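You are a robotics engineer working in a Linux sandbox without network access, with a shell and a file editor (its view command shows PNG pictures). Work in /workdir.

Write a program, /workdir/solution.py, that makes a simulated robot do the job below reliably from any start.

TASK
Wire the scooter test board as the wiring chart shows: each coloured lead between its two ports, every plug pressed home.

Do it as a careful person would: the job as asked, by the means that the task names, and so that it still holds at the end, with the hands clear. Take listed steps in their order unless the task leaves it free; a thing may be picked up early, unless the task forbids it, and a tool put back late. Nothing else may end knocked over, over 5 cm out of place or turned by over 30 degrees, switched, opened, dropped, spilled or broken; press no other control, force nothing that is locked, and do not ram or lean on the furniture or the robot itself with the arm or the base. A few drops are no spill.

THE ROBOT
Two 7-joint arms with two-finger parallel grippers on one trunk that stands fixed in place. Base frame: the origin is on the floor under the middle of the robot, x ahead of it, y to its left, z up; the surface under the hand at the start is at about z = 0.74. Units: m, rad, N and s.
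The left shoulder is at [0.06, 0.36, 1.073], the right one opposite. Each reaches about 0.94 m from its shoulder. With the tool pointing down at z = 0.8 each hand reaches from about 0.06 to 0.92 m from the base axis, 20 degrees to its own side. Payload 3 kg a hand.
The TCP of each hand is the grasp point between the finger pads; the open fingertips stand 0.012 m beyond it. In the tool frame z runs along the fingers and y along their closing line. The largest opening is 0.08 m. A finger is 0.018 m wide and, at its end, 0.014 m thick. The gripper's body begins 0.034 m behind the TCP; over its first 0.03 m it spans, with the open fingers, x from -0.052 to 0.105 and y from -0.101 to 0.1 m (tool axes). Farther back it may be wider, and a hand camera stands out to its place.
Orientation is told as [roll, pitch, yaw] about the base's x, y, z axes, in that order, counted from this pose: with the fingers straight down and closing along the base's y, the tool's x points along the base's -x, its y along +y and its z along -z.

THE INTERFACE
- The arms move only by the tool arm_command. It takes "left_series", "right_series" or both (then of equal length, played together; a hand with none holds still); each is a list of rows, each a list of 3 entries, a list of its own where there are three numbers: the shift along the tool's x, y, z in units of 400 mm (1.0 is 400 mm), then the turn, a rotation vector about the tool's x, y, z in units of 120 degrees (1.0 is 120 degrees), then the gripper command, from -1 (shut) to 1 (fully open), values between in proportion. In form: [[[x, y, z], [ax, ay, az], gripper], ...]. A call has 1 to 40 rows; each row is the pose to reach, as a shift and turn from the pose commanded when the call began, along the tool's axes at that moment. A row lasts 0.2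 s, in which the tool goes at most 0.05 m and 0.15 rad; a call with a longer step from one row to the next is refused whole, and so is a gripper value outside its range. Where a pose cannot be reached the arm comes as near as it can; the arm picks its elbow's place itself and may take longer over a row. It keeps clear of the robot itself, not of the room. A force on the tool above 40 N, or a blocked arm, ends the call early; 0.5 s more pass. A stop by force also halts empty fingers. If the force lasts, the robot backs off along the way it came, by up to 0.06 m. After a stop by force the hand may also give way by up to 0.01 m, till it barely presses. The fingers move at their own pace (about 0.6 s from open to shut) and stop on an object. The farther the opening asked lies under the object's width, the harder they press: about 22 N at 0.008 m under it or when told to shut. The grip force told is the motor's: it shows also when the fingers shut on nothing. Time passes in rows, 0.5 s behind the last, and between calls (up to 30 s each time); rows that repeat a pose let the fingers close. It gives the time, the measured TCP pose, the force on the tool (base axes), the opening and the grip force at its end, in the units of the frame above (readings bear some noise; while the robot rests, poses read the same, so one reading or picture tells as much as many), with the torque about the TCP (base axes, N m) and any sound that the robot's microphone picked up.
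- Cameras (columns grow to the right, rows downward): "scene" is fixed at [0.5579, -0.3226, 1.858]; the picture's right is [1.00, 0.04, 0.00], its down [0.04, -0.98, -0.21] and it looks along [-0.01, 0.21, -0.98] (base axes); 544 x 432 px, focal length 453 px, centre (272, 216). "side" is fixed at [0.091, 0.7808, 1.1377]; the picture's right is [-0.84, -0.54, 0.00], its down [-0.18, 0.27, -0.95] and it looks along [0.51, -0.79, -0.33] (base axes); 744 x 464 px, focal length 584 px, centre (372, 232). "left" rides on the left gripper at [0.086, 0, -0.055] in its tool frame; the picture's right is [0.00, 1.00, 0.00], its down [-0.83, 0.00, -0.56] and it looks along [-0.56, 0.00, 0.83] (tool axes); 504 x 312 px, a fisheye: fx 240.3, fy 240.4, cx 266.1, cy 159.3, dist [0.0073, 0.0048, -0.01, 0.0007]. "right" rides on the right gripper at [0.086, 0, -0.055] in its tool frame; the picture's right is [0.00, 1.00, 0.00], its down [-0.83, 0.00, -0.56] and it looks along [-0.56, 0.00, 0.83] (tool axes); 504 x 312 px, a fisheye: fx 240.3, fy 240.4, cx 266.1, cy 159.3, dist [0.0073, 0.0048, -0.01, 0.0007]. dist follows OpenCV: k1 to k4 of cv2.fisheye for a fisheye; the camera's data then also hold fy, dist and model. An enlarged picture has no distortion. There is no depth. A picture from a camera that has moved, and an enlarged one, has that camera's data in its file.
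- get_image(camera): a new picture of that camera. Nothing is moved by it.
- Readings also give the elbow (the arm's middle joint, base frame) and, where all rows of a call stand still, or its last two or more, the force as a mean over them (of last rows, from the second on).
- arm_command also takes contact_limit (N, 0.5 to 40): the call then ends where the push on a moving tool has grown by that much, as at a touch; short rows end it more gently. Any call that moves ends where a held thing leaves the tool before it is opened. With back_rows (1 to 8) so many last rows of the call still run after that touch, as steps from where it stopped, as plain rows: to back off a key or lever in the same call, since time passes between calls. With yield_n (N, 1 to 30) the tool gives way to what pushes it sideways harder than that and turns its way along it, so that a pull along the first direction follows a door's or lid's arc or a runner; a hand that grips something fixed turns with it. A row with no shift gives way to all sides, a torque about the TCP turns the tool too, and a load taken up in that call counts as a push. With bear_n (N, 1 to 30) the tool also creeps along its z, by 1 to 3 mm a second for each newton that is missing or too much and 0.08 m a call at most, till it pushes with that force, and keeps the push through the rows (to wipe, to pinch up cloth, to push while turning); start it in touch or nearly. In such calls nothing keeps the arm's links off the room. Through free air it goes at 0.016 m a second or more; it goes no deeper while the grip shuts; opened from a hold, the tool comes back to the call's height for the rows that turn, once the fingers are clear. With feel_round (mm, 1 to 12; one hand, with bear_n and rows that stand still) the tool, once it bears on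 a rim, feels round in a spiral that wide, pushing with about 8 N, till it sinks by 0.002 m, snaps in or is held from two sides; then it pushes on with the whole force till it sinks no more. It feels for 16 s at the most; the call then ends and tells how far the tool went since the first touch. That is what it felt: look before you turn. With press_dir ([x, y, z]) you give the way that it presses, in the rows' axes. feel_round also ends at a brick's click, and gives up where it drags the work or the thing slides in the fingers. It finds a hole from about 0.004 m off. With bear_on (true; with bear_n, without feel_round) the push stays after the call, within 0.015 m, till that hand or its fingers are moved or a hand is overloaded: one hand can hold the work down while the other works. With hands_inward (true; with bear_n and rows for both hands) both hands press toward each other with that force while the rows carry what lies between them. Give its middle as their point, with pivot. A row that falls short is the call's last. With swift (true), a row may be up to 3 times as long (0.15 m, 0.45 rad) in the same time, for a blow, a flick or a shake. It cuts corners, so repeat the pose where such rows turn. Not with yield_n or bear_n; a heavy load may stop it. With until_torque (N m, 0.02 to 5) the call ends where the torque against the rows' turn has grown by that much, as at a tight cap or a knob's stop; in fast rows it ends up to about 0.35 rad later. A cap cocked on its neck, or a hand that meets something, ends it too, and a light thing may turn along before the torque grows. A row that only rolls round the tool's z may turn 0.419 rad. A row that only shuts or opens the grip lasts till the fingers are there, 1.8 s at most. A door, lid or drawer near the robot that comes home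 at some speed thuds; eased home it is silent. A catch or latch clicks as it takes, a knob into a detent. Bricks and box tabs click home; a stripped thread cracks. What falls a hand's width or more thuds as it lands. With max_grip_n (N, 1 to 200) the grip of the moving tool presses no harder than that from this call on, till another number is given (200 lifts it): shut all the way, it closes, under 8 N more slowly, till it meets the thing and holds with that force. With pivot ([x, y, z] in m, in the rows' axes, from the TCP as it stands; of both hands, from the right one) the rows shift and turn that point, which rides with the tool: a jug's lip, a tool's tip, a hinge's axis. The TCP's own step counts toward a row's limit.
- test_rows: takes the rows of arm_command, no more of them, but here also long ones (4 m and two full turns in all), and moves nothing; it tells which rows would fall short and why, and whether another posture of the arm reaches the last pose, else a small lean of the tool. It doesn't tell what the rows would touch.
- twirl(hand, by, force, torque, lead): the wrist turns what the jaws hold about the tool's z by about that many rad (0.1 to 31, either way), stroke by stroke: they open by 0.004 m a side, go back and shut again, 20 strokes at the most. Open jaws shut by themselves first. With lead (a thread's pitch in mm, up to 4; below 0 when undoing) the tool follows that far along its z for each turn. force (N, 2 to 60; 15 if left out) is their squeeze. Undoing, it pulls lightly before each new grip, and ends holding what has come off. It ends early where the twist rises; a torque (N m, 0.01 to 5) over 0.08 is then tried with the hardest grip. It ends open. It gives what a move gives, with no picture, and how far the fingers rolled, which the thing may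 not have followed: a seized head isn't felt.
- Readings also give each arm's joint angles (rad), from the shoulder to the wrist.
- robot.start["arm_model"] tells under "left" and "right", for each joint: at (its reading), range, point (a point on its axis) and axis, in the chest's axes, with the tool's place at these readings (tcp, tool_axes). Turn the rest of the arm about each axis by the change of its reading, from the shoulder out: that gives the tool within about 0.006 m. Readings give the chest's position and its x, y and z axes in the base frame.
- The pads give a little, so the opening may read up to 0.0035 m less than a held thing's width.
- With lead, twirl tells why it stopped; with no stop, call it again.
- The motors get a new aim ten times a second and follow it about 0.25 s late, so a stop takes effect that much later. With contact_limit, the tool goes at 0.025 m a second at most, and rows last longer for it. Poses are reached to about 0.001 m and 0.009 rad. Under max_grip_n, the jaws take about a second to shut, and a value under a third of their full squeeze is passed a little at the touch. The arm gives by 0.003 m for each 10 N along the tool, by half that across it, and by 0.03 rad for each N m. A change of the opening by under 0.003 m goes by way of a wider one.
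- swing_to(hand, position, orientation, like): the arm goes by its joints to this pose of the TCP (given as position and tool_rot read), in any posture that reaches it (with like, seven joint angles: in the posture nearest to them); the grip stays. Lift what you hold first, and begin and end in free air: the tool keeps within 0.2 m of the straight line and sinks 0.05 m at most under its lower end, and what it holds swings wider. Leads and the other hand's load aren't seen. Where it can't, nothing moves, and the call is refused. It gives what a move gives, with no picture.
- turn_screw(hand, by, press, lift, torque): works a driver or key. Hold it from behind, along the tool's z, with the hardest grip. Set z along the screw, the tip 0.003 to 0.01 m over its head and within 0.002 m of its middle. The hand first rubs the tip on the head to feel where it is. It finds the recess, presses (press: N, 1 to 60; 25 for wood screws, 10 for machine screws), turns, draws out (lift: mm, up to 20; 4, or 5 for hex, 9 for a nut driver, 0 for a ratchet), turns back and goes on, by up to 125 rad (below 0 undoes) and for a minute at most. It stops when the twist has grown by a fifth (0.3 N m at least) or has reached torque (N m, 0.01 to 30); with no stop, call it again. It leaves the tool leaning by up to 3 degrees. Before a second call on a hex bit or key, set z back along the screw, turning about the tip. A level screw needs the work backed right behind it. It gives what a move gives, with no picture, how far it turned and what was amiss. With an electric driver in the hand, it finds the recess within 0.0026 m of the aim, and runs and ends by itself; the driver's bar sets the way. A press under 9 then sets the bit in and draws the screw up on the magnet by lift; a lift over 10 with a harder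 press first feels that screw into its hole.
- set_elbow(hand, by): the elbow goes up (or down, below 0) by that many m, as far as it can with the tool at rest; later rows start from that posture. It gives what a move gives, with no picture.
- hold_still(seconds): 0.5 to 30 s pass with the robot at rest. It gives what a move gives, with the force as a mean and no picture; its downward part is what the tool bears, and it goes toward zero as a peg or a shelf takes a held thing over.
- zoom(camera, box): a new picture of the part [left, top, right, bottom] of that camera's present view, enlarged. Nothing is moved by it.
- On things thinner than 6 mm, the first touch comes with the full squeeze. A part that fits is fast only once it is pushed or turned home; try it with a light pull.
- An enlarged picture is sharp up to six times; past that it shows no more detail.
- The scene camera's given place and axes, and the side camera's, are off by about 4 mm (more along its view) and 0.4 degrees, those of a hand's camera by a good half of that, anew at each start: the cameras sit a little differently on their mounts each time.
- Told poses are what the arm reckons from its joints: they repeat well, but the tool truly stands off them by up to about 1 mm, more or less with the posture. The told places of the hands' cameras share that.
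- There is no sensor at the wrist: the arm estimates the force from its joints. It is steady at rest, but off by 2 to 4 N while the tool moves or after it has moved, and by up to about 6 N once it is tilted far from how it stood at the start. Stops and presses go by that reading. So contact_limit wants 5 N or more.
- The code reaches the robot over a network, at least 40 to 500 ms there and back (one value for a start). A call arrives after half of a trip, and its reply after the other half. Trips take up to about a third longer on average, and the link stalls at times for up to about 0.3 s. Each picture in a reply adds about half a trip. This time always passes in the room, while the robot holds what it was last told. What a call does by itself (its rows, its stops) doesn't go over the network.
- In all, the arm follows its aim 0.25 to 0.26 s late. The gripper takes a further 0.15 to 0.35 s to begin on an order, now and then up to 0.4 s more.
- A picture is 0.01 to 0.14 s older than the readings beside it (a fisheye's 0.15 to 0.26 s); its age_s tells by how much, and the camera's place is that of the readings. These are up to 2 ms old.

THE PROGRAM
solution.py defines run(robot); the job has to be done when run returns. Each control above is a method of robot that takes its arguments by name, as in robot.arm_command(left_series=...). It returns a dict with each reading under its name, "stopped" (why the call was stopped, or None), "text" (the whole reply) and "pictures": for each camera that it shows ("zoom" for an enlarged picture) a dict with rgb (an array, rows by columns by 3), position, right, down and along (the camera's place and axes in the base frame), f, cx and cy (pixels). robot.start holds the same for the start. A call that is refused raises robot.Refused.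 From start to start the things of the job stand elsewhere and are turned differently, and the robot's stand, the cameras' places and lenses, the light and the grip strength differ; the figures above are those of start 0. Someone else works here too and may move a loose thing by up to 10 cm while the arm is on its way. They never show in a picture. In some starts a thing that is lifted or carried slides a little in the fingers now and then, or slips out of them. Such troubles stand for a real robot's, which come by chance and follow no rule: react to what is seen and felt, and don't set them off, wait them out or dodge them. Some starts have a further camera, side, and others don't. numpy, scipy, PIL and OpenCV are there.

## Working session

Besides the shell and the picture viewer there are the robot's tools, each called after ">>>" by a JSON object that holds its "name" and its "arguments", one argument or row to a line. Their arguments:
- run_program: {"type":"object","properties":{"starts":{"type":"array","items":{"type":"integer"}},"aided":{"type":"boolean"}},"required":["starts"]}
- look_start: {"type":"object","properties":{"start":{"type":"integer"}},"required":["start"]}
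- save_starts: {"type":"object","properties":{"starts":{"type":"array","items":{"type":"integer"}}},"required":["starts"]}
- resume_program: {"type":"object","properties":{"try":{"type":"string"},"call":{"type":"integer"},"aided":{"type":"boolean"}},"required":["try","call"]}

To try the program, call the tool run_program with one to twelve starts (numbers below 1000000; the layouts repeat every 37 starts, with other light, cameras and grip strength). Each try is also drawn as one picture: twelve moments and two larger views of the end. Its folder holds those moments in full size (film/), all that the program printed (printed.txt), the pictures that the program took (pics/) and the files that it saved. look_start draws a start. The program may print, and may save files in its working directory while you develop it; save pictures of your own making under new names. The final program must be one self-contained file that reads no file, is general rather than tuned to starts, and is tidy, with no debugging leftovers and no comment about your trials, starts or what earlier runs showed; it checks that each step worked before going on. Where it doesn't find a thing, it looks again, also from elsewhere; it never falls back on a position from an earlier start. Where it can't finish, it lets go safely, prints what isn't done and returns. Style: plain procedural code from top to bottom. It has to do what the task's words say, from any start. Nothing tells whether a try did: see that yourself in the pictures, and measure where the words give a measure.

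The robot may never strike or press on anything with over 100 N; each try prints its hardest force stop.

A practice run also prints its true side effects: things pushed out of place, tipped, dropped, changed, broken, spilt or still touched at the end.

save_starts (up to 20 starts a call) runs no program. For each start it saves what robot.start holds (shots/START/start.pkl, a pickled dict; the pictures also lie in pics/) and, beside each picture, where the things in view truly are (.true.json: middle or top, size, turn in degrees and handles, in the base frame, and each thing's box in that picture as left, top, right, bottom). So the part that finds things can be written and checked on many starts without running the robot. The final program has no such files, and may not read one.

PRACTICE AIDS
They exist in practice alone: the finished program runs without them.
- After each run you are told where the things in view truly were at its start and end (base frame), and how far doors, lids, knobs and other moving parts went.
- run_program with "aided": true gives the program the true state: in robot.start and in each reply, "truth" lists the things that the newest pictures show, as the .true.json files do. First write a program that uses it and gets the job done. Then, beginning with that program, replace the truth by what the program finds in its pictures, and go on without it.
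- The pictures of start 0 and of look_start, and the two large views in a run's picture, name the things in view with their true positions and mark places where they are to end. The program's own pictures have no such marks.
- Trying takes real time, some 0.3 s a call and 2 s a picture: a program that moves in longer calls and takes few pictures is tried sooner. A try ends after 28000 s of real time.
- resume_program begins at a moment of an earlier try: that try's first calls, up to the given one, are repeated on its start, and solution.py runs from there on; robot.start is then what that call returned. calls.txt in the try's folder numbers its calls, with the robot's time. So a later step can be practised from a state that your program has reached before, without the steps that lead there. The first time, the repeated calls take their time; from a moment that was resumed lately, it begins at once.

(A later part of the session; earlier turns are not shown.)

```bash
cd /workdir; cat src/b_board.py
```

```text
# ---------------------------------------------------------------- the board and its chart

def search_board(picture):
    """Match the pattern of dark sockets in a picture: score (1 at best), middle and yaw."""
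    step, corner = 0.002, np.array([0.3, -0.5, 0.74 + BOARD_HEIGHT])
    view = sample_at(picture['rgb'], project(picture, grid(corner, X * step, Y * step, 300, 500)))
    grey = cv2.GaussianBlur(np.log(view.mean(2, dtype=np.float32) + 8), (0, 0), 1.5)
    ring = [np.roll(grey, (round(6.5 * np.sin(a)), round(6.5 * np.cos(a))), (0, 1)) for a in np.arange(8) * np.pi / 4]
    dark = np.clip(2 * (np.min(ring, 0) - grey), 0, 1)
    best = (0, corner, 0)
    for yaw in np.arange(-20, 20, 0.5):
        offsets = np.round(PORTS @ turn(Z, yaw).T / step).astype(int)
        score = sum(np.roll(dark, (-x, -y), (0, 1)) for x, y, _ in offsets) / len(PORTS)
        if score.max() > best[0]:
            row, column = np.unravel_index(score.argmax(), score.shape)
            best = (score.max(), corner + step * np.array([row, column, 0]), yaw)
    return best


def find_board():
    pictures = [remount(p, np.zeros(7)) for p in state['robot'].start['pictures'].values()]
    for hand, y in (('left', 0.1), ('right', -0.1), ('left', 0.3), ('right', -0.3), (None, 0)):
        score, middle, yaw = max((search_board(p) for p in pictures), key=lambda found: found[0])
        if score > 0.7:
            state['board'], state['board_axes'] = middle, turn(Z, yaw)
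            return
        if hand:
            move({h: [(np.array([0.4, y if h == hand else SIDE[h] * 0.33, 1.1]), TOOL_DOWN)] for h in HANDS})
            pictures = [remount(state['robot'].get_image(camera=hand)['pictures'][hand], np.zeros(7))]
    raise RuntimeError('the board is not to be seen')


def find_sockets(picture):
    """Pixels of the middles of the empty sockets in a picture, by port."""
    step, found = 0.0004, {}
    corner = on_board([-0.06, -0.21, 0])
    along, across = state['board_axes'].T[:2] * step
    grey = sample_at(picture['rgb'], project(picture, grid(corner, along, across, 300, 1050))).mean(2, dtype=np.float32)
    dark = grey < 0.62 * cv2.morphologyEx(grey, cv2.MORPH_CLOSE, np.ones((61, 61)))
    for outline in cv2.findContours(dark.astype(np.uint8), cv2.RETR_LIST, cv2.CHAIN_APPROX_NONE)[0]:
        if len(outline) < 60:
            continue
        (column, row), (a, b), _ = cv2.fitEllipse(outline)
        if not 0.013 < a * step <= b * step < 0.019 or len(outline) > 3.1 * b:
            continue
        middle = corner + row * along + column * across
        misses = np.linalg.norm(on_board(PORTS) - middle, axis=1)
        if abs(cv2.contourArea(outline) / (np.pi * a * b / 4) - 1) < 0.03 and misses.min() < 0.016:
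            found[int(misses.argmin())] = project(picture, middle)
    return found


def feel_board(hand):
    """The board's height, by a touch of the shut fingers between the rows of ports."""
    spot = on_board([0, SIDE[hand] * 0.05, FINGERTIP])
    state['opening'][hand] = 0.004
    go(hand, spot + Z * 0.012, TOOL_DOWN, 0.7)
    reply = push(hand, spot - Z * 0.012, 6, 0.006)
    if not reply['stopped']:
        raise RuntimeError('the board is not felt where it was seen')
    height = pose(hand)[0][2] - FINGERTIP
    log('felt', hand, height, reply[hand + '_force'])  #D
    go(hand, spot + Z * 0.06)
    state['opening'][hand] = 0.08
    return height


def calibrate():
    """Fit the board's pose and the mounting of both hand cameras to views of the sockets."""
    views, heights = [], []
    rest(*HANDS)
    for hand in HANDS:
        for twist, pitch, distance, y in ((0, 22, 0.28, 0.03), (-70, 5, 0.24, 0.03), (0, 5, 0.16, 0.08),
                                          (65, 17, 0.24, 0.03), (0, 0, 0.125, 0.02)):
            aim = on_board([0, SIDE[hand] * y, 0])
            go(hand, *viewpoint(hand, aim, tool(hand, 0, twist) @ turn(Y, pitch), distance))
            picture = look_at(hand, aim, 1.25 * distance)
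            if not views:
                score, middle, yaw = search_board(picture)
                if score > 0.7:
                    state['board'], state['board_axes'] = middle, turn(Z, yaw)
            views.append((picture, find_sockets(picture)))
        bare = sample_at(picture['rgb'], project(picture, on_board(grid(np.array([-0.01, -0.05, 0]), X / 500, Y / 500, 10, 50))))
        gains = BOARD_TINT / np.median(bare, (0, 1))
        state['balance'][hand] = gains / gains[1]
        heights.append(feel_board(hand))
        rest(hand)
    if any(sum(len(found) >= 4 for p, found in views if p['hand'] == hand) < 3 for hand in HANDS):
        raise RuntimeError('too few sockets are to be seen')

    def misfit(v):
        ports = v[:3] + PORTS @ turn(Z, v[3]).T
        parts = [v[4:] / np.tile([0.003] * 3 + [0.005] * 3 + [0.004], 2), (v[2] - np.array(heights)) / 0.00005]
        for picture, found in views:
            if found:
                camera = remount(picture, v[4 + 7 * HANDS.index(picture['hand']):])
                parts.append((on_level(camera, list(found.values()), v[2]) - ports[list(found)])[:, :2].ravel() / 0.0004)
        return np.concatenate(parts)

    DATA['cal'] = ([(p['index'], f) for p, f in views], heights)  #D
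    yaw = np.degrees(Rotation.from_matrix(state['board_axes']).as_rotvec()[2])
    fit = least_squares(misfit, np.r_[state['board'], yaw, np.zeros(14)], x_scale='jac', loss='soft_l1', f_scale=2).x
    state['board'], state['board_axes'] = fit[:3], turn(Z, fit[3])
    state['mount'] = {'left': fit[4:11], 'right': fit[11:]}
    log('calibrated', fit[:4], fit[4:11], fit[11:], [len(f) for _, f in views], np.abs(misfit(fit)[16:]).mean() * 0.4)  #D



def chart_colours(picture):
    """The colours of the dots on the chart, which are laid out like the ports, and how well that pattern fits."""
    step, slope = 0.001, state['board_axes'] @ unit(np.array([0.084, 0, 0.295]))
    corner = on_board([0.138, 0.26, -BOARD_HEIGHT]) + slope * 0.24
    view = sample_at(picture['rgb'], project(picture, grid(corner, -slope * step, -state['board_axes'][:, 1] * step, 210, 440)))
    view = view.astype(np.float32) / cv2.medianBlur(cv2.dilate(view, np.ones((9, 9))), 51).clip(1)
    ink = np.minimum(cv2.distanceTransform((view.min(2) < 0.6).astype(np.uint8), cv2.DIST_L2, 5), 6) / 6
    best = (0, None)
    for scale, angle in itertools.product(np.arange(0.9, 1.11, 0.015), np.arange(-3, 3.1, 0.75)):
        dots = np.round((PORTS * [-0.93, -0.74, 0] * scale / step) @ turn(Z, angle).T)[:, :2].astype(int)
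        dots -= dots.min(0)
        rows, columns = ink.shape - dots.max(0)
        score = sum(ink[r:r + rows, c:c + columns] for r, c in dots) / len(dots)
        if score.max() > best[0]:
            best = (score.max(), dots + np.unravel_index(score.argmax(), score.shape))
    return cv2.blur(view, (5, 5))[tuple(best[1].T)] * 200, best[0]


def read_chart():
    """The two ports of each colour."""
    names = np.repeat(list(COLOURS), 2)
    for hand, x, y in (('right', 0.03, 0), ('left', 0.02, 0.03), ('right', 0, -0.03), ('left', -0.02, 0.05)):
        go(hand, on_board([x, y, 0.235]), state['board_axes'] @ turn(Y, -31) @ TOOL_DOWN)
        state['tag'] = 'chart'  #D
        dots, score = chart_colours(look_at(hand, on_board([0.18, 0.03, 0.1]), 0.45))
        rest(hand)
        misfit = np.column_stack([unlikeness(dots, name) for name in names])
        ports, picks = linear_sum_assignment(misfit)
        log('chart', score, misfit[ports, picks].max(), (names[misfit.argmin(1)] == names[picks]).sum())  #D
        if score > 0.6 and (names[misfit.argmin(1)] == names[picks]).sum() >= len(PORTS) - 2:
            return {colour: ports[names[picks] == colour].tolist() for colour in COLOURS}
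    raise RuntimeError('the chart cannot be read')
```

```bash
cd /workdir; cat src/c_plug.py
```

```text
# ---------------------------------------------------------------- seeing a plug

def tint(rgb):
    """Red over green, green over blue and brightness, as logarithms."""
    logs = np.log(np.asarray(rgb, np.float32) + 4)
    return np.stack([logs[..., 0] - logs[..., 1], logs[..., 1] - logs[..., 2], logs.max(-1)], -1)


def unlikeness(rgb, colour):
    """How far colours are from a lead's, allowing for its sheen and for the exposure; under 1 is alike."""
    seen, own = tint(rgb), tint(COLOURS[colour])
    strength = np.linalg.norm(own[:2]) + 1e-3
    share = np.clip(seen[..., :2] @ own[:2] / strength ** 2, 0.6, 1.25)
    hue = np.linalg.norm(seen[..., :2] - share[..., None] * own[:2], axis=-1) / (0.07 + 0.12 * strength)
    return np.hypot(hue, (seen[..., 2] - own[2]) / 0.6)


def edges_of(rgb, sigma):
    """The blurred picture, and per pixel three numbers for how strong its edges are in each direction."""
    image = cv2.GaussianBlur(np.sqrt(rgb.astype(np.float32)), (0, 0), sigma)
    across, down = (cv2.Sobel(image, -1, *order, scale=sigma / 8) for order in ((1, 0), (0, 1)))
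    edges = np.dstack([cv2.transform(a * b, np.ones((1, 3))) for a, b in ((across, across), (across, down), (down, down))])
    return image ** 2, edges / (cv2.blur(edges[..., 0] + edges[..., 2], (int(7 * sigma) | 1,) * 2)[..., None] + EDGE_FLOOR ** 2)


def likeness(rgb, colour):
    return np.exp(-0.5 * unlikeness(rgb, colour) ** 2).astype(np.float32)


def without_fingers(picture, hand):
    """The picture with the part blanked that the hand's fingers and palm cover."""
    position, axes = pose(hand)
    inner = width(hand) / 2 - 0.001
    clear = np.ones(picture['rgb'].shape[:2], np.float32)
    for sides, end in (((inner, inner + 0.02), 0.0135), ((-inner, -inner - 0.02), 0.0135), ((inner, 0.1), -0.008),
                       ((-inner, -0.1), -0.008), ((-0.1, 0.1), -0.026)):
        corners = np.array(list(itertools.product((-0.0105, 0.0105), sides, (-0.05, end))))
        cv2.fillConvexPoly(clear, cv2.convexHull(project(picture, position + corners @ axes.T).astype(np.int32)), 0)
    return dict(picture, weight=clear)


def evidence(picture, colour, point, blur):
    sigma = max(1.0, blur * picture['f'] / np.linalg.norm(point - picture['position']))
    image, edges = edges_of(picture['rgb'], sigma)
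    return (np.dstack([edges, likeness(image, colour)]) * np.atleast_3d(picture.get('weight', 1))).astype(np.float32)


def match(picture, maps, shoulders, directions):
    """How well a plug in each of these poses agrees with the picture."""
    s = ((shoulders - picture['position']) @ picture['axes']).astype(np.float32)[:, None]
    d = (directions @ picture['axes']).astype(np.float32)[:, None]
    ahead = -(s * d).sum(-1, keepdims=True)
    far = np.linalg.norm(s + ahead * d, axis=-1, keepdims=True) + 1e-6
    toward = -(s + ahead * d) / far
    aside = np.cross(d, toward)

    def column(values):
        return np.asarray(values, np.float32).reshape(1, -1, 1)

    def unhidden(t, radius):
        beyond = np.maximum(t, -BODY - t)
        behind = np.where(t > 0, -ahead, ahead + BODY)
        return (beyond <= 0) | (behind < 0) | (beyond * far > (beyond + behind) * np.sqrt(BODY_RADIUS ** 2 - radius ** 2 + 1e-9))

    def read(points):
        pixels = points[..., :2] / np.maximum(points[..., 2:], 0.01) * picture['f'] + [picture['cx'], picture['cy']]
        pixels = pixels.astype(np.float32)
        return cv2.remap(maps, pixels, None, cv2.INTER_LINEAR)

    t, radius, length = (column(np.repeat(c, 2)) for c in PROFILE.T)
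    sign = column([1, -1] * len(PROFILE))
    cosine = np.minimum(radius / far, 1)
    parts = [(s + t * d + radius * (cosine * toward + sign * np.sqrt(1 - cosine ** 2) * aside),
              d * length * unhidden(t, radius))]
    angle = column(np.arange(14) * np.pi / 7)
    spoke = np.cos(angle) * toward + np.sin(angle) * aside
    step = np.cross(d, spoke) * (BODY_RADIUS * np.pi / 7)
    facing = np.cos(angle) * far > BODY_RADIUS
    parts.append((s + BODY_RADIUS * spoke, step * (facing | (ahead > 0))))
    parts.append((s - BODY * d + (BODY_RADIUS - 0.0003) * spoke, step * (facing | (ahead < -BODY))))
    angle = column([-0.9, 0, 0.9])
    onward = unit(np.cross(s, aside))
    onward *= np.sign((onward * d).sum(-1, keepdims=True))
    parts.append((s + (PIN - PIN_RADIUS) * d + PIN_RADIUS * (np.cos(angle) * onward + np.sin(angle) * aside),
                  (np.cos(angle) * aside - np.sin(angle) * onward) * 0.003 * unhidden(np.float32(PIN), 0)))

    def crossing(points, steps):
        """The strength of the edges that run along and across the steps, and the steps' length in the picture."""
        u, v = np.moveaxis(steps[..., :2] - points[..., :2] / points[..., 2:] * steps[..., 2:], -1, 0)
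        xx, xy, yy, _ = np.moveaxis(read(points), -1, 0)
        return (np.sqrt(np.maximum(v * v * xx - 2 * u * v * xy + u * u * yy, 0)).sum(1),
                np.sqrt(np.maximum(u * u * xx + 2 * u * v * xy + v * v * yy, 0)).sum(1), np.hypot(u, v).sum(1) + 1e-9)

    along, across, length = crossing(*(np.concatenate(p, 1) for p in zip(*parts)))
    angle = column([-0.6, 0, 0.6] * 7)
    skin = s + column(np.repeat(np.linspace(-0.003, -0.022, 7), 3)) * d + BODY_RADIUS * (np.cos(angle) * toward + np.sin(angle) * aside)
    _, blemish, skin_length = crossing(skin, np.broadcast_to(d, skin.shape))
    t, offset, weight = (column(c) for c in COLOUR_SPOTS.T)
    tinted = (read(s + t * d + offset * aside)[..., 3:] * weight).sum((1, 2))
    return (along - 0.6 * across) / length - SMOOTH_WEIGHT * blemish / skin_length + COLOUR_WEIGHT * tinted


def fit_plug(colour, pictures, guess, aside, shifts, turns, depth=0.0):
    """The pose near the guess that agrees best with the pictures, and its score.

    The guess may be off by the shifts (along the plug, aside and across), by the turns (toward aside
    and across) and by the depth (along the first picture's line of sight).
    """
    shoulder, direction = guess
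    middle = shoulder - direction * BODY / 2
    ways = np.vstack([frame(direction, aside).T[[2, 0, 1]], unit(middle - pictures[0]['position'])])
    spread = np.r_[shifts, depth + 1e-6, np.radians(turns)]
    random = np.random.default_rng(0)

    def poses(errors):
        directions = unit(direction + errors[:, 4:] @ ways[1:3])
        return middle + errors[:, :4] @ ways + directions * BODY / 2, directions

    def scatter(*shape):
        return random.normal(size=shape + (6,)) * random.uniform(0.2, 1.4, shape + (1,))

    errors = scatter(6000, 1) * spread
    for blur, keep, count in ((0.0009, 50, 60), (0.0006, 20, 80), (0.0004, 8, 120), (0.0003, 3, 200), (0.00025, 1, 200)):
        maps = [evidence(p, colour, middle, blur) for p in pictures]
        for _ in range(2):
            flat = errors.reshape(-1, 6)
            scores = np.mean([match(p, m, *poses(flat)) for p, m in zip(pictures, maps)], 0)
            scores -= PRIOR * np.log1p(((2 * flat / spread) ** 2).sum(1))
            leaders = scores.reshape(errors.shape[:2]).argmax(1) + np.arange(len(errors)) * errors.shape[1]
            leaders = leaders[np.argsort(-scores[leaders])[:keep]]
            jumps = scatter(len(leaders), count) * np.minimum(spread, np.array([1.5, 1.5, 1.5, 3, 90, 90]) * blur)
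            jumps[:, 0] = 0
            errors = flat[leaders, None] + jumps
    shoulders, directions = poses(flat[leaders])
    log_fit(colour, pictures, guess, (aside, shifts, turns, depth), (shoulders[0], directions[0]), scores[leaders[0]], maps)  #D
    return (shoulders[0], directions[0]), scores[leaders[0]]


def has_colour(picture, colour, middle):
    """Whether a plug's body about this middle has that colour rather than another lead's."""
    patch = grid(middle - (picture['axes'][:, 0] + picture['axes'][:, 1]) * 0.004, *picture['axes'].T[:2] * 0.001, 9, 9)
    rgb = np.median(sample_at(picture['rgb'], project(picture, patch)), (0, 1))
    return unlikeness(rgb, colour) < min(3, min(unlikeness(rgb, name) for name in COLOURS) + 0.5)


def standing_out(picture, colour):
    """Per pixel, how it departs from its surroundings toward the colour: how clearly, how truly and how fully."""
    image = cv2.GaussianBlur(picture['rgb'].astype(np.float32), (0, 0), 0.9)
    around = tint(cv2.medianBlur(picture['rgb'], 61))
    seen, wanted = ((tint(c) - around) / [0.025, 0.05, 0.2] for c in (image, COLOURS[colour]))
    size = np.linalg.norm(wanted, axis=2) + 0.5
    share = (seen * wanted).sum(2) / size ** 2
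    miss = np.linalg.norm(seen - share.clip(0, 1.3)[..., None] * wanted, axis=2) / (1.5 + 0.2 * size * share.clip(0, 1))
    truly = np.exp(-0.5 * miss ** 2) * picture.get('weight', 1)
    return np.dstack([share * size / np.maximum(2.5, 0.17 * size), truly, truly * (share / 0.8).clip(0, 1)]).astype(np.float32)


def spot_plugs(picture, colour, coloured, middle, axes, size, angles):
    """Shapes of a plug's body in a plane, helped by a map of the colour: score, middle and axis, the best first."""
    step, count, found = BODY / 24, int(size / BODY * 24), []
    layers = np.dstack([picture['rgb'], coloured]).astype(np.float32)
    for angle in angles:
        along, across = (axes @ turn(Z, angle)).T[:2] * step
        points = grid(middle - (along + across) * count / 2, along, across, count, count)
        view = cv2.remap(layers, project(picture, points).astype(np.float32), None, cv2.INTER_LINEAR)
        edges = np.sqrt(edges_of(view[..., :3], 1.1)[1].clip(0))
        side = cv2.blur(edges[..., 0] - 0.6 * edges[..., 2], (1, 23))
        end = cv2.blur(edges[..., 2] - 0.6 * edges[..., 0], (11, 1))
        body, strip = cv2.blur(view[..., 3], (11, 23)), cv2.blur(view[..., 3], (3, 23))
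        score = np.minimum(np.roll(side, 6, 1), np.roll(side, -6, 1)) + 0.25 * (np.roll(end, 12, 0) + np.roll(end, -12, 0))
        score += body - 0.25 * (np.roll(strip, 10, 1) + np.roll(strip, -10, 1) + np.roll(body, 25, 0) + np.roll(body, -25, 0))
        score -= 0.5 * cv2.blur(edges[..., 2], (7, 17))
        peaks = (score > 0.4) & (body > 0.15) & (score == cv2.dilate(score, np.ones((15, 15))))
        found += [(value, point, along / step) for value, point in zip(score[peaks], points[peaks])]
    found = sorted(found, key=lambda spot: -spot[0])[:100]
    return [a for i, a in enumerate(found)
            if all(np.linalg.norm(a[1] - b[1]) > 0.015 for b in found[:i]) and has_colour(picture, colour, a[1])]


def cable_score(picture, standing, points, headings):
    """How much the picture looks like a cable lying at the points with these headings, from 0 to 1."""
    aside = np.stack([-np.sin(headings), np.cos(headings), 0 * headings], -1)[:, None]
    seen = sample_at(standing, project(picture, points[:, None] + aside * np.array([-0.0045, -0.0008, 0.0008, 0.0045])[:, None]))
    core = seen[:, 1:3].mean(1)
    return np.clip(core[:, 0] - seen[:, ::3, 0].max(1).clip(0), 0, 1) * core[:, 1]


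def trace_cable(picture, standing, plug):
    """Points, a short step apart, of the cable that leaves this plug, as far as it can be followed."""
    turns = np.radians(np.arange(-24, 25, 6))
    paths = (plug[0] - plug[1] * (BODY + 0.009) - Z * 0.004)[None, None]
    headings, totals, best = np.arctan2(-plug[1][1:2], -plug[1][:1]), np.zeros(1), (0, paths[0])
    for _ in range(int(CABLE / CABLE_STEP)):
        headings = (headings[:, None] + turns).ravel()
        paths = np.repeat(paths, len(turns), 0)
        steps = CABLE_STEP * np.c_[np.cos(headings), np.sin(headings), 0 * headings]
        gains = sum(cable_score(picture, standing, paths[:, -1] + steps * share, headings) for share in (0.5, 1)) / 2
        totals = (totals[:, None] - 1.5 * turns ** 2).ravel() + gains - 0.25
        paths = np.concatenate([paths, (paths[:, -1] + steps)[:, None]], 1)
        order = np.argsort(-totals)
        cells = np.round(np.c_[paths[order, -1, :2] / 0.0007, headings[order] / 0.1])
        order = order[np.sort(np.unique(cells, axis=0, return_index=True)[1])[:250]]
        paths, headings, totals = paths[order], headings[order], totals[order]
        if totals[0] > best[0]:
            best = (totals[0], paths[0])
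    return best[1], best[0]
```

```bash
cd /workdir; cat src/d_pick.py
```

```text
# ---------------------------------------------------------------- taking a lead off the table

# Where to look for a lead: the hand, the place in the board's frame and the hand's pitch.
AREAS = [('left', (0.02, 0.35, -BOARD_HEIGHT), 15), ('right', (0.02, -0.35, -BOARD_HEIGHT), 15),
         ('left', (-0.03, 0.1, 0), 15), ('right', (-0.03, -0.1, 0), 15),
         ('left', (0.09, 0.38, -BOARD_HEIGHT), 5), ('right', (0.09, -0.34, -BOARD_HEIGHT), 5)]


def survey(area):
    hand, place, pitch = area
    state['opening'][hand] = 0.08
    move({hand: [viewpoint(hand, on_board(place), turn(Y, pitch) @ TOOL_DOWN, 0.32)], OTHER[hand]: [rest_pose(OTHER[hand])]})
    state['tag'] = 'survey'  #D
    picture = state['surveys'][area] = without_fingers(look_at(hand, on_board(place), 0.42), hand)
    return picture


def spot_lying(area, colour, standing):
    """Likely plugs of this colour in the latest picture of an area, leaving out those off the table."""
    picture = state['surveys'][area]
    spots = spot_plugs(picture, colour, standing[..., 2], on_board(area[1]) + Z * BODY_RADIUS, np.eye(3), 0.48, range(0, 180, 10))
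    return [spot for spot in spots if np.all(np.abs(from_board(spot[1])[:2] - [0.045, 0.03]) < [0.225, 0.525])]


def onto_ground(picture, points, height):
    """Points moved along their lines of sight to that height over the board or, beside it, over the table."""
    pixels = project(picture, points)
    high, low = (on_level(picture, pixels, state['board'][2] - drop + height) for drop in (0, BOARD_HEIGHT))
    return np.where(np.all(np.abs(from_board(high)[..., :2]) < [0.122, 0.202], -1, keepdims=True), high, low)


def find_lead(colour):
    """Area after area in which the lead shows: the hand, its picture and map, and the plugs with their cables."""
    def promise(area):
        if area not in state['surveys']:
            return 0
        spots = spot_lying(area, colour, standing_out(state['surveys'][area], colour))
        return spots[0][0] if spots else 0

    first = max(AREAS[:2], key=promise)
    for area in [first] + [a for a in AREAS if a != first]:
        hand, picture, ends = area[0], survey(area), []
        standing = standing_out(picture, colour)
        for value, point, axis in spot_lying(area, colour, standing)[:4]:
            point = onto_ground(picture, point, BODY_RADIUS)
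            close = look_at(hand, point, 0.09)
            state['fit'] = 'spot'  #D
            plug, score = max((fit_plug(colour, [close], (point + way * BODY / 2, way), np.cross(Z, way), (0.003, 0.0015, 0.0002), (6, 4))
                               for way in (axis, -axis)), key=lambda fit: fit[1])
            cable, length = trace_cable(picture, standing, plug)
            log('spot', colour, '%.2f %.2f %.1f' % (value, score, length), len(cable), from_board(plug[0]))  #D
            if score + min(length, 12) / 40 > LYING_SCORE and length > 2 and has_colour(close, colour, plug[0] - plug[1] * BODY / 2):
                ends.append((plug, close, onto_ground(picture, cable, 0.002)))
            if len(ends) == 2:
                break
        if ends:
            yield hand, picture, standing, ends


def cross_grasp(plug, approach, depth, angle):
    """The pose that holds a plug's front end across the fingers, its pin toward the camera."""
    shoulder, direction = plug
    axes = frame(approach - direction * (approach @ direction), direction) @ turn(Y, -angle)
    return shoulder - axes[:, 2] * depth, axes


def finger_points(opening):
    outline = [(opening / 2 + y, z) for y, z in ((0, FINGERTIP), (0.0145, FINGERTIP), (0.016, -0.005), (0.023, -0.014), (0.036, -0.03))]
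    return np.array([(x, side * y, z) for x in (-0.009, 0.009) for side in (-1, 1) for y, z in outline])


def lying_grasp(plug, angle):
    """A cross grasp from above, with the fingertips just clear of what the plug lies on."""
    position, axes = cross_grasp(plug, -Z, 0.008, angle)
    lowest = (position + finger_points(0) @ axes.T)[:, 2].min()
    return position + Z * max(0, min(ground(plug[0]), state['board'][2]) + 0.0015 - lowest), axes


def clutter_map(picture, ends):
    """Where leads other than the one with these ends lie in the picture."""
    grey = cv2.GaussianBlur(np.log(picture['rgb'].mean(2, dtype=np.float32) + 4), (0, 0), 0.9)
    coloured = np.max([standing_out(picture, colour)[..., 2] for colour in COLOURS], 0) > 0.55
    outlined = cv2.morphologyEx(np.sqrt(cv2.blur(picture['rgb'], (3, 3)).astype(np.float32)), cv2.MORPH_GRADIENT, np.ones((9, 9)))
    dark = cv2.morphologyEx(grey, cv2.MORPH_BLACKHAT, np.ones((9, 9))) > 0.4
    clutter = ((coloured & (outlined.max(2) > 1.2)) | dark).astype(np.uint8)
    for (shoulder, direction), _, cable in ends:
        for points, radius in ((cable, 0.004), (shoulder + np.linspace(0.005, -0.03, 7)[:, None] * direction, 0.009)):
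            pixels = project(picture, points).round().astype(int)
            sizes = 2 * radius * picture['f'] / ((points - picture['position']) @ picture['axes'][:, 2])
            for start, end, size in zip(pixels.tolist(), pixels[1:].tolist(), sizes):
                cv2.line(clutter, start, end, 0, max(1, round(size)))
    return dict(picture, clutter=cv2.GaussianBlur(clutter.astype(np.float32), (0, 0), 1))


def cluttered(picture, points):
    return sample_at(picture['clutter'], project(picture, points)[None]).mean()


def grasp_cost(picture, position, axes, opening):
    """How bad a grasp is: endless where the hand would hit something, high where the fingers meet other leads."""
    points = position + np.vstack([HAND_POINTS, finger_points(opening)]) @ axes.T
    reach = np.linalg.norm((position - SHOULDER[picture['hand']])[:2])
    if np.any(points[:, 2] < ground(points)) or not 0.26 < reach < 0.78:
        return np.inf
    swept = grid(position + axes @ [-0.011, -opening / 2 - 0.014, 0.009], axes[:, 0] * 0.002, axes[:, 1] * (opening + 0.028) / 29, 12, 30)
    twist = abs(to_numbers(picture['hand'], position, axes)[5])
    tries = sum(np.linalg.norm(position - tried) < 0.02 for tried in state['tried'])
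    return 40 * cluttered(picture, swept.reshape(-1, 3)) + 0.2 * twist + 2 * tries + 20 * max(0, reach - 0.72)


def plug_grasps(picture, plug):
    """Ways to take a lying plug across the fingers, with their costs."""
    for angle in (10, 3):
        position, axes = lying_grasp(plug, angle)
        yield (grasp_cost(picture, position, axes, PLUG_OPENING) + 0.04 * (10 - angle),
               dict(position=position, axes=axes, opening=PLUG_OPENING, plug=plug, angle=angle))


def cable_grasps(picture, standing, plug, cable):
    """Ways to pinch the cable that leaves this plug, with their costs."""
    for i in range(3, len(cable) - 3):
        onward = unit((cable[i + 2] - cable[i - 2]) * [1, 1, 0])
        behind, heading = (i + 1) * CABLE_STEP, np.arctan2(onward[1], onward[0])
        clearly = cable_score(picture, standing, cable[i - 2:i + 3], np.full(5, heading)).mean()
        can_drag = behind < 0.1 and plug[1][0] < -0.5 and cable[:i + 3, 2].max() < state['board'][2]
        cost = (20 * max(0, min(behind, CABLE - behind) - 0.04) + 2 * (1 - clearly) + (0 if can_drag else 2.5)
                + 2 * (np.ptp(cable[max(0, i - 12):i + 12, 2]) > 0.01))
        for way, skew in itertools.product((1, -1), (0, -20, 20, -40, 40)):
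            position, axes = cable[i] + Z * (FINGERTIP - 0.0015), frame(-Z, turn(Z, skew) @ onward * way)
            opening = 0.013 + 0.0005 * abs(skew)
            yield (cost + (skew / 35) ** 2 + grasp_cost(picture, position, axes, opening),
                   dict(position=position, axes=axes, opening=opening, heading=heading, end=plug if can_drag else None,
                        square=frame(-Z, onward * way), hang=(max(behind, CABLE - behind) + 0.03, -90 * way * np.sign(CABLE / 2 - behind))))


def cheapest(options):
    return min(options, key=lambda option: option[0], default=(np.inf, None))


def drag_targets(picture, pinch):
    """Poses in which the pinching hand could leave the plug pointing at the robot, with their costs."""
    shoulder, direction = pinch['end']
    heading = -state['board_axes'][:, 0]
    rotation = frame(Z, heading) @ frame(Z, direction).T
    _, y, z = from_board(shoulder)
    for ahead, aside in itertools.product(np.arange(-0.162, -0.07, 0.015), np.arange(-0.12, 0.121, 0.008)):
        target = on_board([ahead, y + aside, z])
        position, axes = target + rotation @ (pinch['position'] - shoulder), rotation @ pinch['square']
        shift = position - pinch['position']
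        if not 0.22 < abs(y + aside) < 0.47 or shift[0] > 0.005 or np.linalg.norm(target - shoulder) < 0.02:
            continue
        room = grid(target + heading * 0.02 - Y * 0.04, -heading * 0.003, Y * 0.002, 20, 41).reshape(-1, 3)
        cost = max(cheapest(plug_grasps(picture, (target + Y * miss, heading)))[0] for miss in (-0.012, 0.012))
        cost += 20 * cluttered(picture, room) + grasp_cost(picture, position, axes, 0.012) + 8 * np.linalg.norm(shift)
        yield cost, (position, axes)


def come_near(hand, grasp):
    """Bring the open fingers over the grasp, and take a picture of it."""
    position, axes = grasp['position'], grasp['axes']
    state['opening'][hand] = grasp['opening']
    x, y, z = from_board(position)
    move({hand: [(on_board([min(x, 0.1), np.clip(y, -0.35, 0.4), z + 0.16]), axes), (position + Z * (0.1 if z > 0 else 0.06), axes)]})
    return look_at(hand, position - Z * 0.008, 0.1)


def come_down(hand, position, axes, beyond):
    go(hand, position + Z * 0.03, axes, 0.6)
    go(hand, position + Z * 0.016, axes, 0.4)
    reply = push(hand, position - Z * beyond, 7, 0.008)
    log('down', '%.4f' % (pose(hand)[0][2] - position[2]), reply[hand + '_force'])  #D
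    if pose(hand)[0][2] > position[2] + 0.0025:
        raise RuntimeError('the fingers met something on the way down')
    if reply['stopped']:
        go(hand, pose(hand)[0] + Z * 0.0005, axes)


def take_plug(colour, hand, grasp, earlier):
    close, raised = come_near(hand, grasp), grasp['position'][2] > state['board'][2]
    state['fit'] = 'table'  #D
    plug, score = fit_plug(colour, [earlier, close], grasp['plug'], np.cross(Z, grasp['plug'][1]),
                           (0.0015, 0.0015, 0.001), (3, 15 if raised else 6), 0.025 if raised else 0.006)
    if score < LYING_SCORE - 0.25 or not has_colour(close, colour, plug[0] - plug[1] * BODY / 2):
        raise RuntimeError('the plug is no longer where it was seen')
    come_down(hand, *lying_grasp(plug, grasp['angle']), 0)
    close_on(hand, 'cross', plug)


def take_cable(colour, hand, grasp):
    close = shrunk(come_near(hand, grasp), 0.35)
    onward = np.array([np.cos(grasp['heading']), np.sin(grasp['heading']), 0])
    shifts = np.arange(-0.012, 0.0121, 0.0005)[:, None] * np.cross(Z, onward)
    points = grasp['position'] - Z * (FINGERTIP - 0.0015) + shifts[:, None] + np.linspace(-0.006, 0.006, 7)[:, None] * onward
    scores = cable_score(close, standing_out(close, colour), points.reshape(-1, 3), np.full(points.size // 3, grasp['heading']))
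    scores = np.convolve(scores.reshape(-1, 7).mean(1), np.ones(5) / 5, 'same') - 12 * np.linalg.norm(shifts, axis=1)
    log('cable', colour, '%.2f' % scores.max(), shifts[scores.argmax()])  #D
    if scores.max() < 0.2:
        raise RuntimeError('the cable is no longer where it was seen')
    come_down(hand, grasp['position'] + shifts[scores.argmax()], grasp['axes'], 0.004)
    close_on(hand, 'cable')
    state['hang'][hand] = grasp['hang']


def drag(hand, position, axes):
    """Carry the pinched end of a lead low over the table, and leave it there."""
    start, start_axes = pose(hand)
    move({hand: [(start + Z * 0.045, start_axes), (position + Z * 0.045 - X * 0.015, axes), (position + Z * 0.002, axes)]}, 0.35)
    let_go(hand, 0.016)
    go(hand, position + Z * 0.08, axes, 0.6)


def lift(hand):
    position, axes = pose(hand)
    x, y, _ = from_board(position)
    y = np.clip(y, -0.35, 0.4)
    move({hand: [(position + Z * 0.06, axes), (on_board([np.clip(x, -0.06, 0.08), y, 0.17]), axes),
                 (on_board([0.01, y, 0.35]), axes)]}, 0.7)


def lay_down(hand):
    """Lay the lead that hangs from this hand on a free strip of the table."""
    picture = clutter_map(state['surveys'][AREAS[HANDS.index(hand)]], [])
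    y = min(SIDE[hand] * np.arange(0.29, 0.385, 0.01), key=lambda y: cluttered(
        picture, on_board(grid(np.array([-0.15, y - 0.03, -BOARD_HEIGHT]), X * 0.004, Y * 0.002, 60, 31)).reshape(-1, 3)))
    move({hand: [(on_board([0.02, y, 0.38]), TOOL_DOWN)], OTHER[hand]: [rest_pose(OTHER[hand])]}, 0.7)
    move({hand: [(on_board([x, y, z]), TOOL_DOWN) for x, z in ((0.13, 0.29), (0.02, 0.12), (-0.11, 0.012))]}, 0.5)
    let_go(hand, 0.04)
    go(hand, on_board([-0.14, y, 0.2]), TOOL_DOWN, 0.7)


def pick_up(colour, may_wait):
    """Lift the lead by a plug, or make room for that first. False if it had better wait for its neighbours to go."""
    for hand, picture, standing, ends in find_lead(colour):
        picture = clutter_map(picture, ends)
        cost, grasp = cheapest(option for plug, _, _ in ends for option in plug_grasps(picture, plug))
        log('plug cost', '%.2f' % cost)  #D
        if cost > EASY_GRASP:
            pinch_cost, pinch = cheapest(option for plug, _, cable in ends for option in cable_grasps(picture, standing, plug, cable))
            log('pinch cost', '%.2f' % pinch_cost)  #D
            if may_wait and pinch_cost > 2 * EASY_GRASP:
                return False
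            if pinch_cost + EASY_GRASP < cost:
                cost, grasp = pinch_cost, pinch
        if cost < np.inf:
            break
    else:
        raise RuntimeError('the lead is not to be seen where it can be taken')
    log('grasp', colour, hand, '%.2f' % cost, from_board(grasp['position']), grasp.get('angle'), grasp.get('hang'), grasp['opening'])  #D
    cost, target = cheapest(drag_targets(picture, grasp) if grasp.get('end') and state['drags'] < 3 else [])
    state['tried'].append(grasp['position'])
    if 'plug' in grasp:
        take_plug(colour, hand, grasp, next(close for plug, close, _ in ends if plug is grasp['plug']))
    else:
        take_cable(colour, hand, grasp)
    if cost < np.inf:
        log('drag', '%.2f' % cost, from_board(target[0]))  #D
        state['drags'] += 1
        drag(hand, *target)
    else:
        lift(hand)
    return True
```

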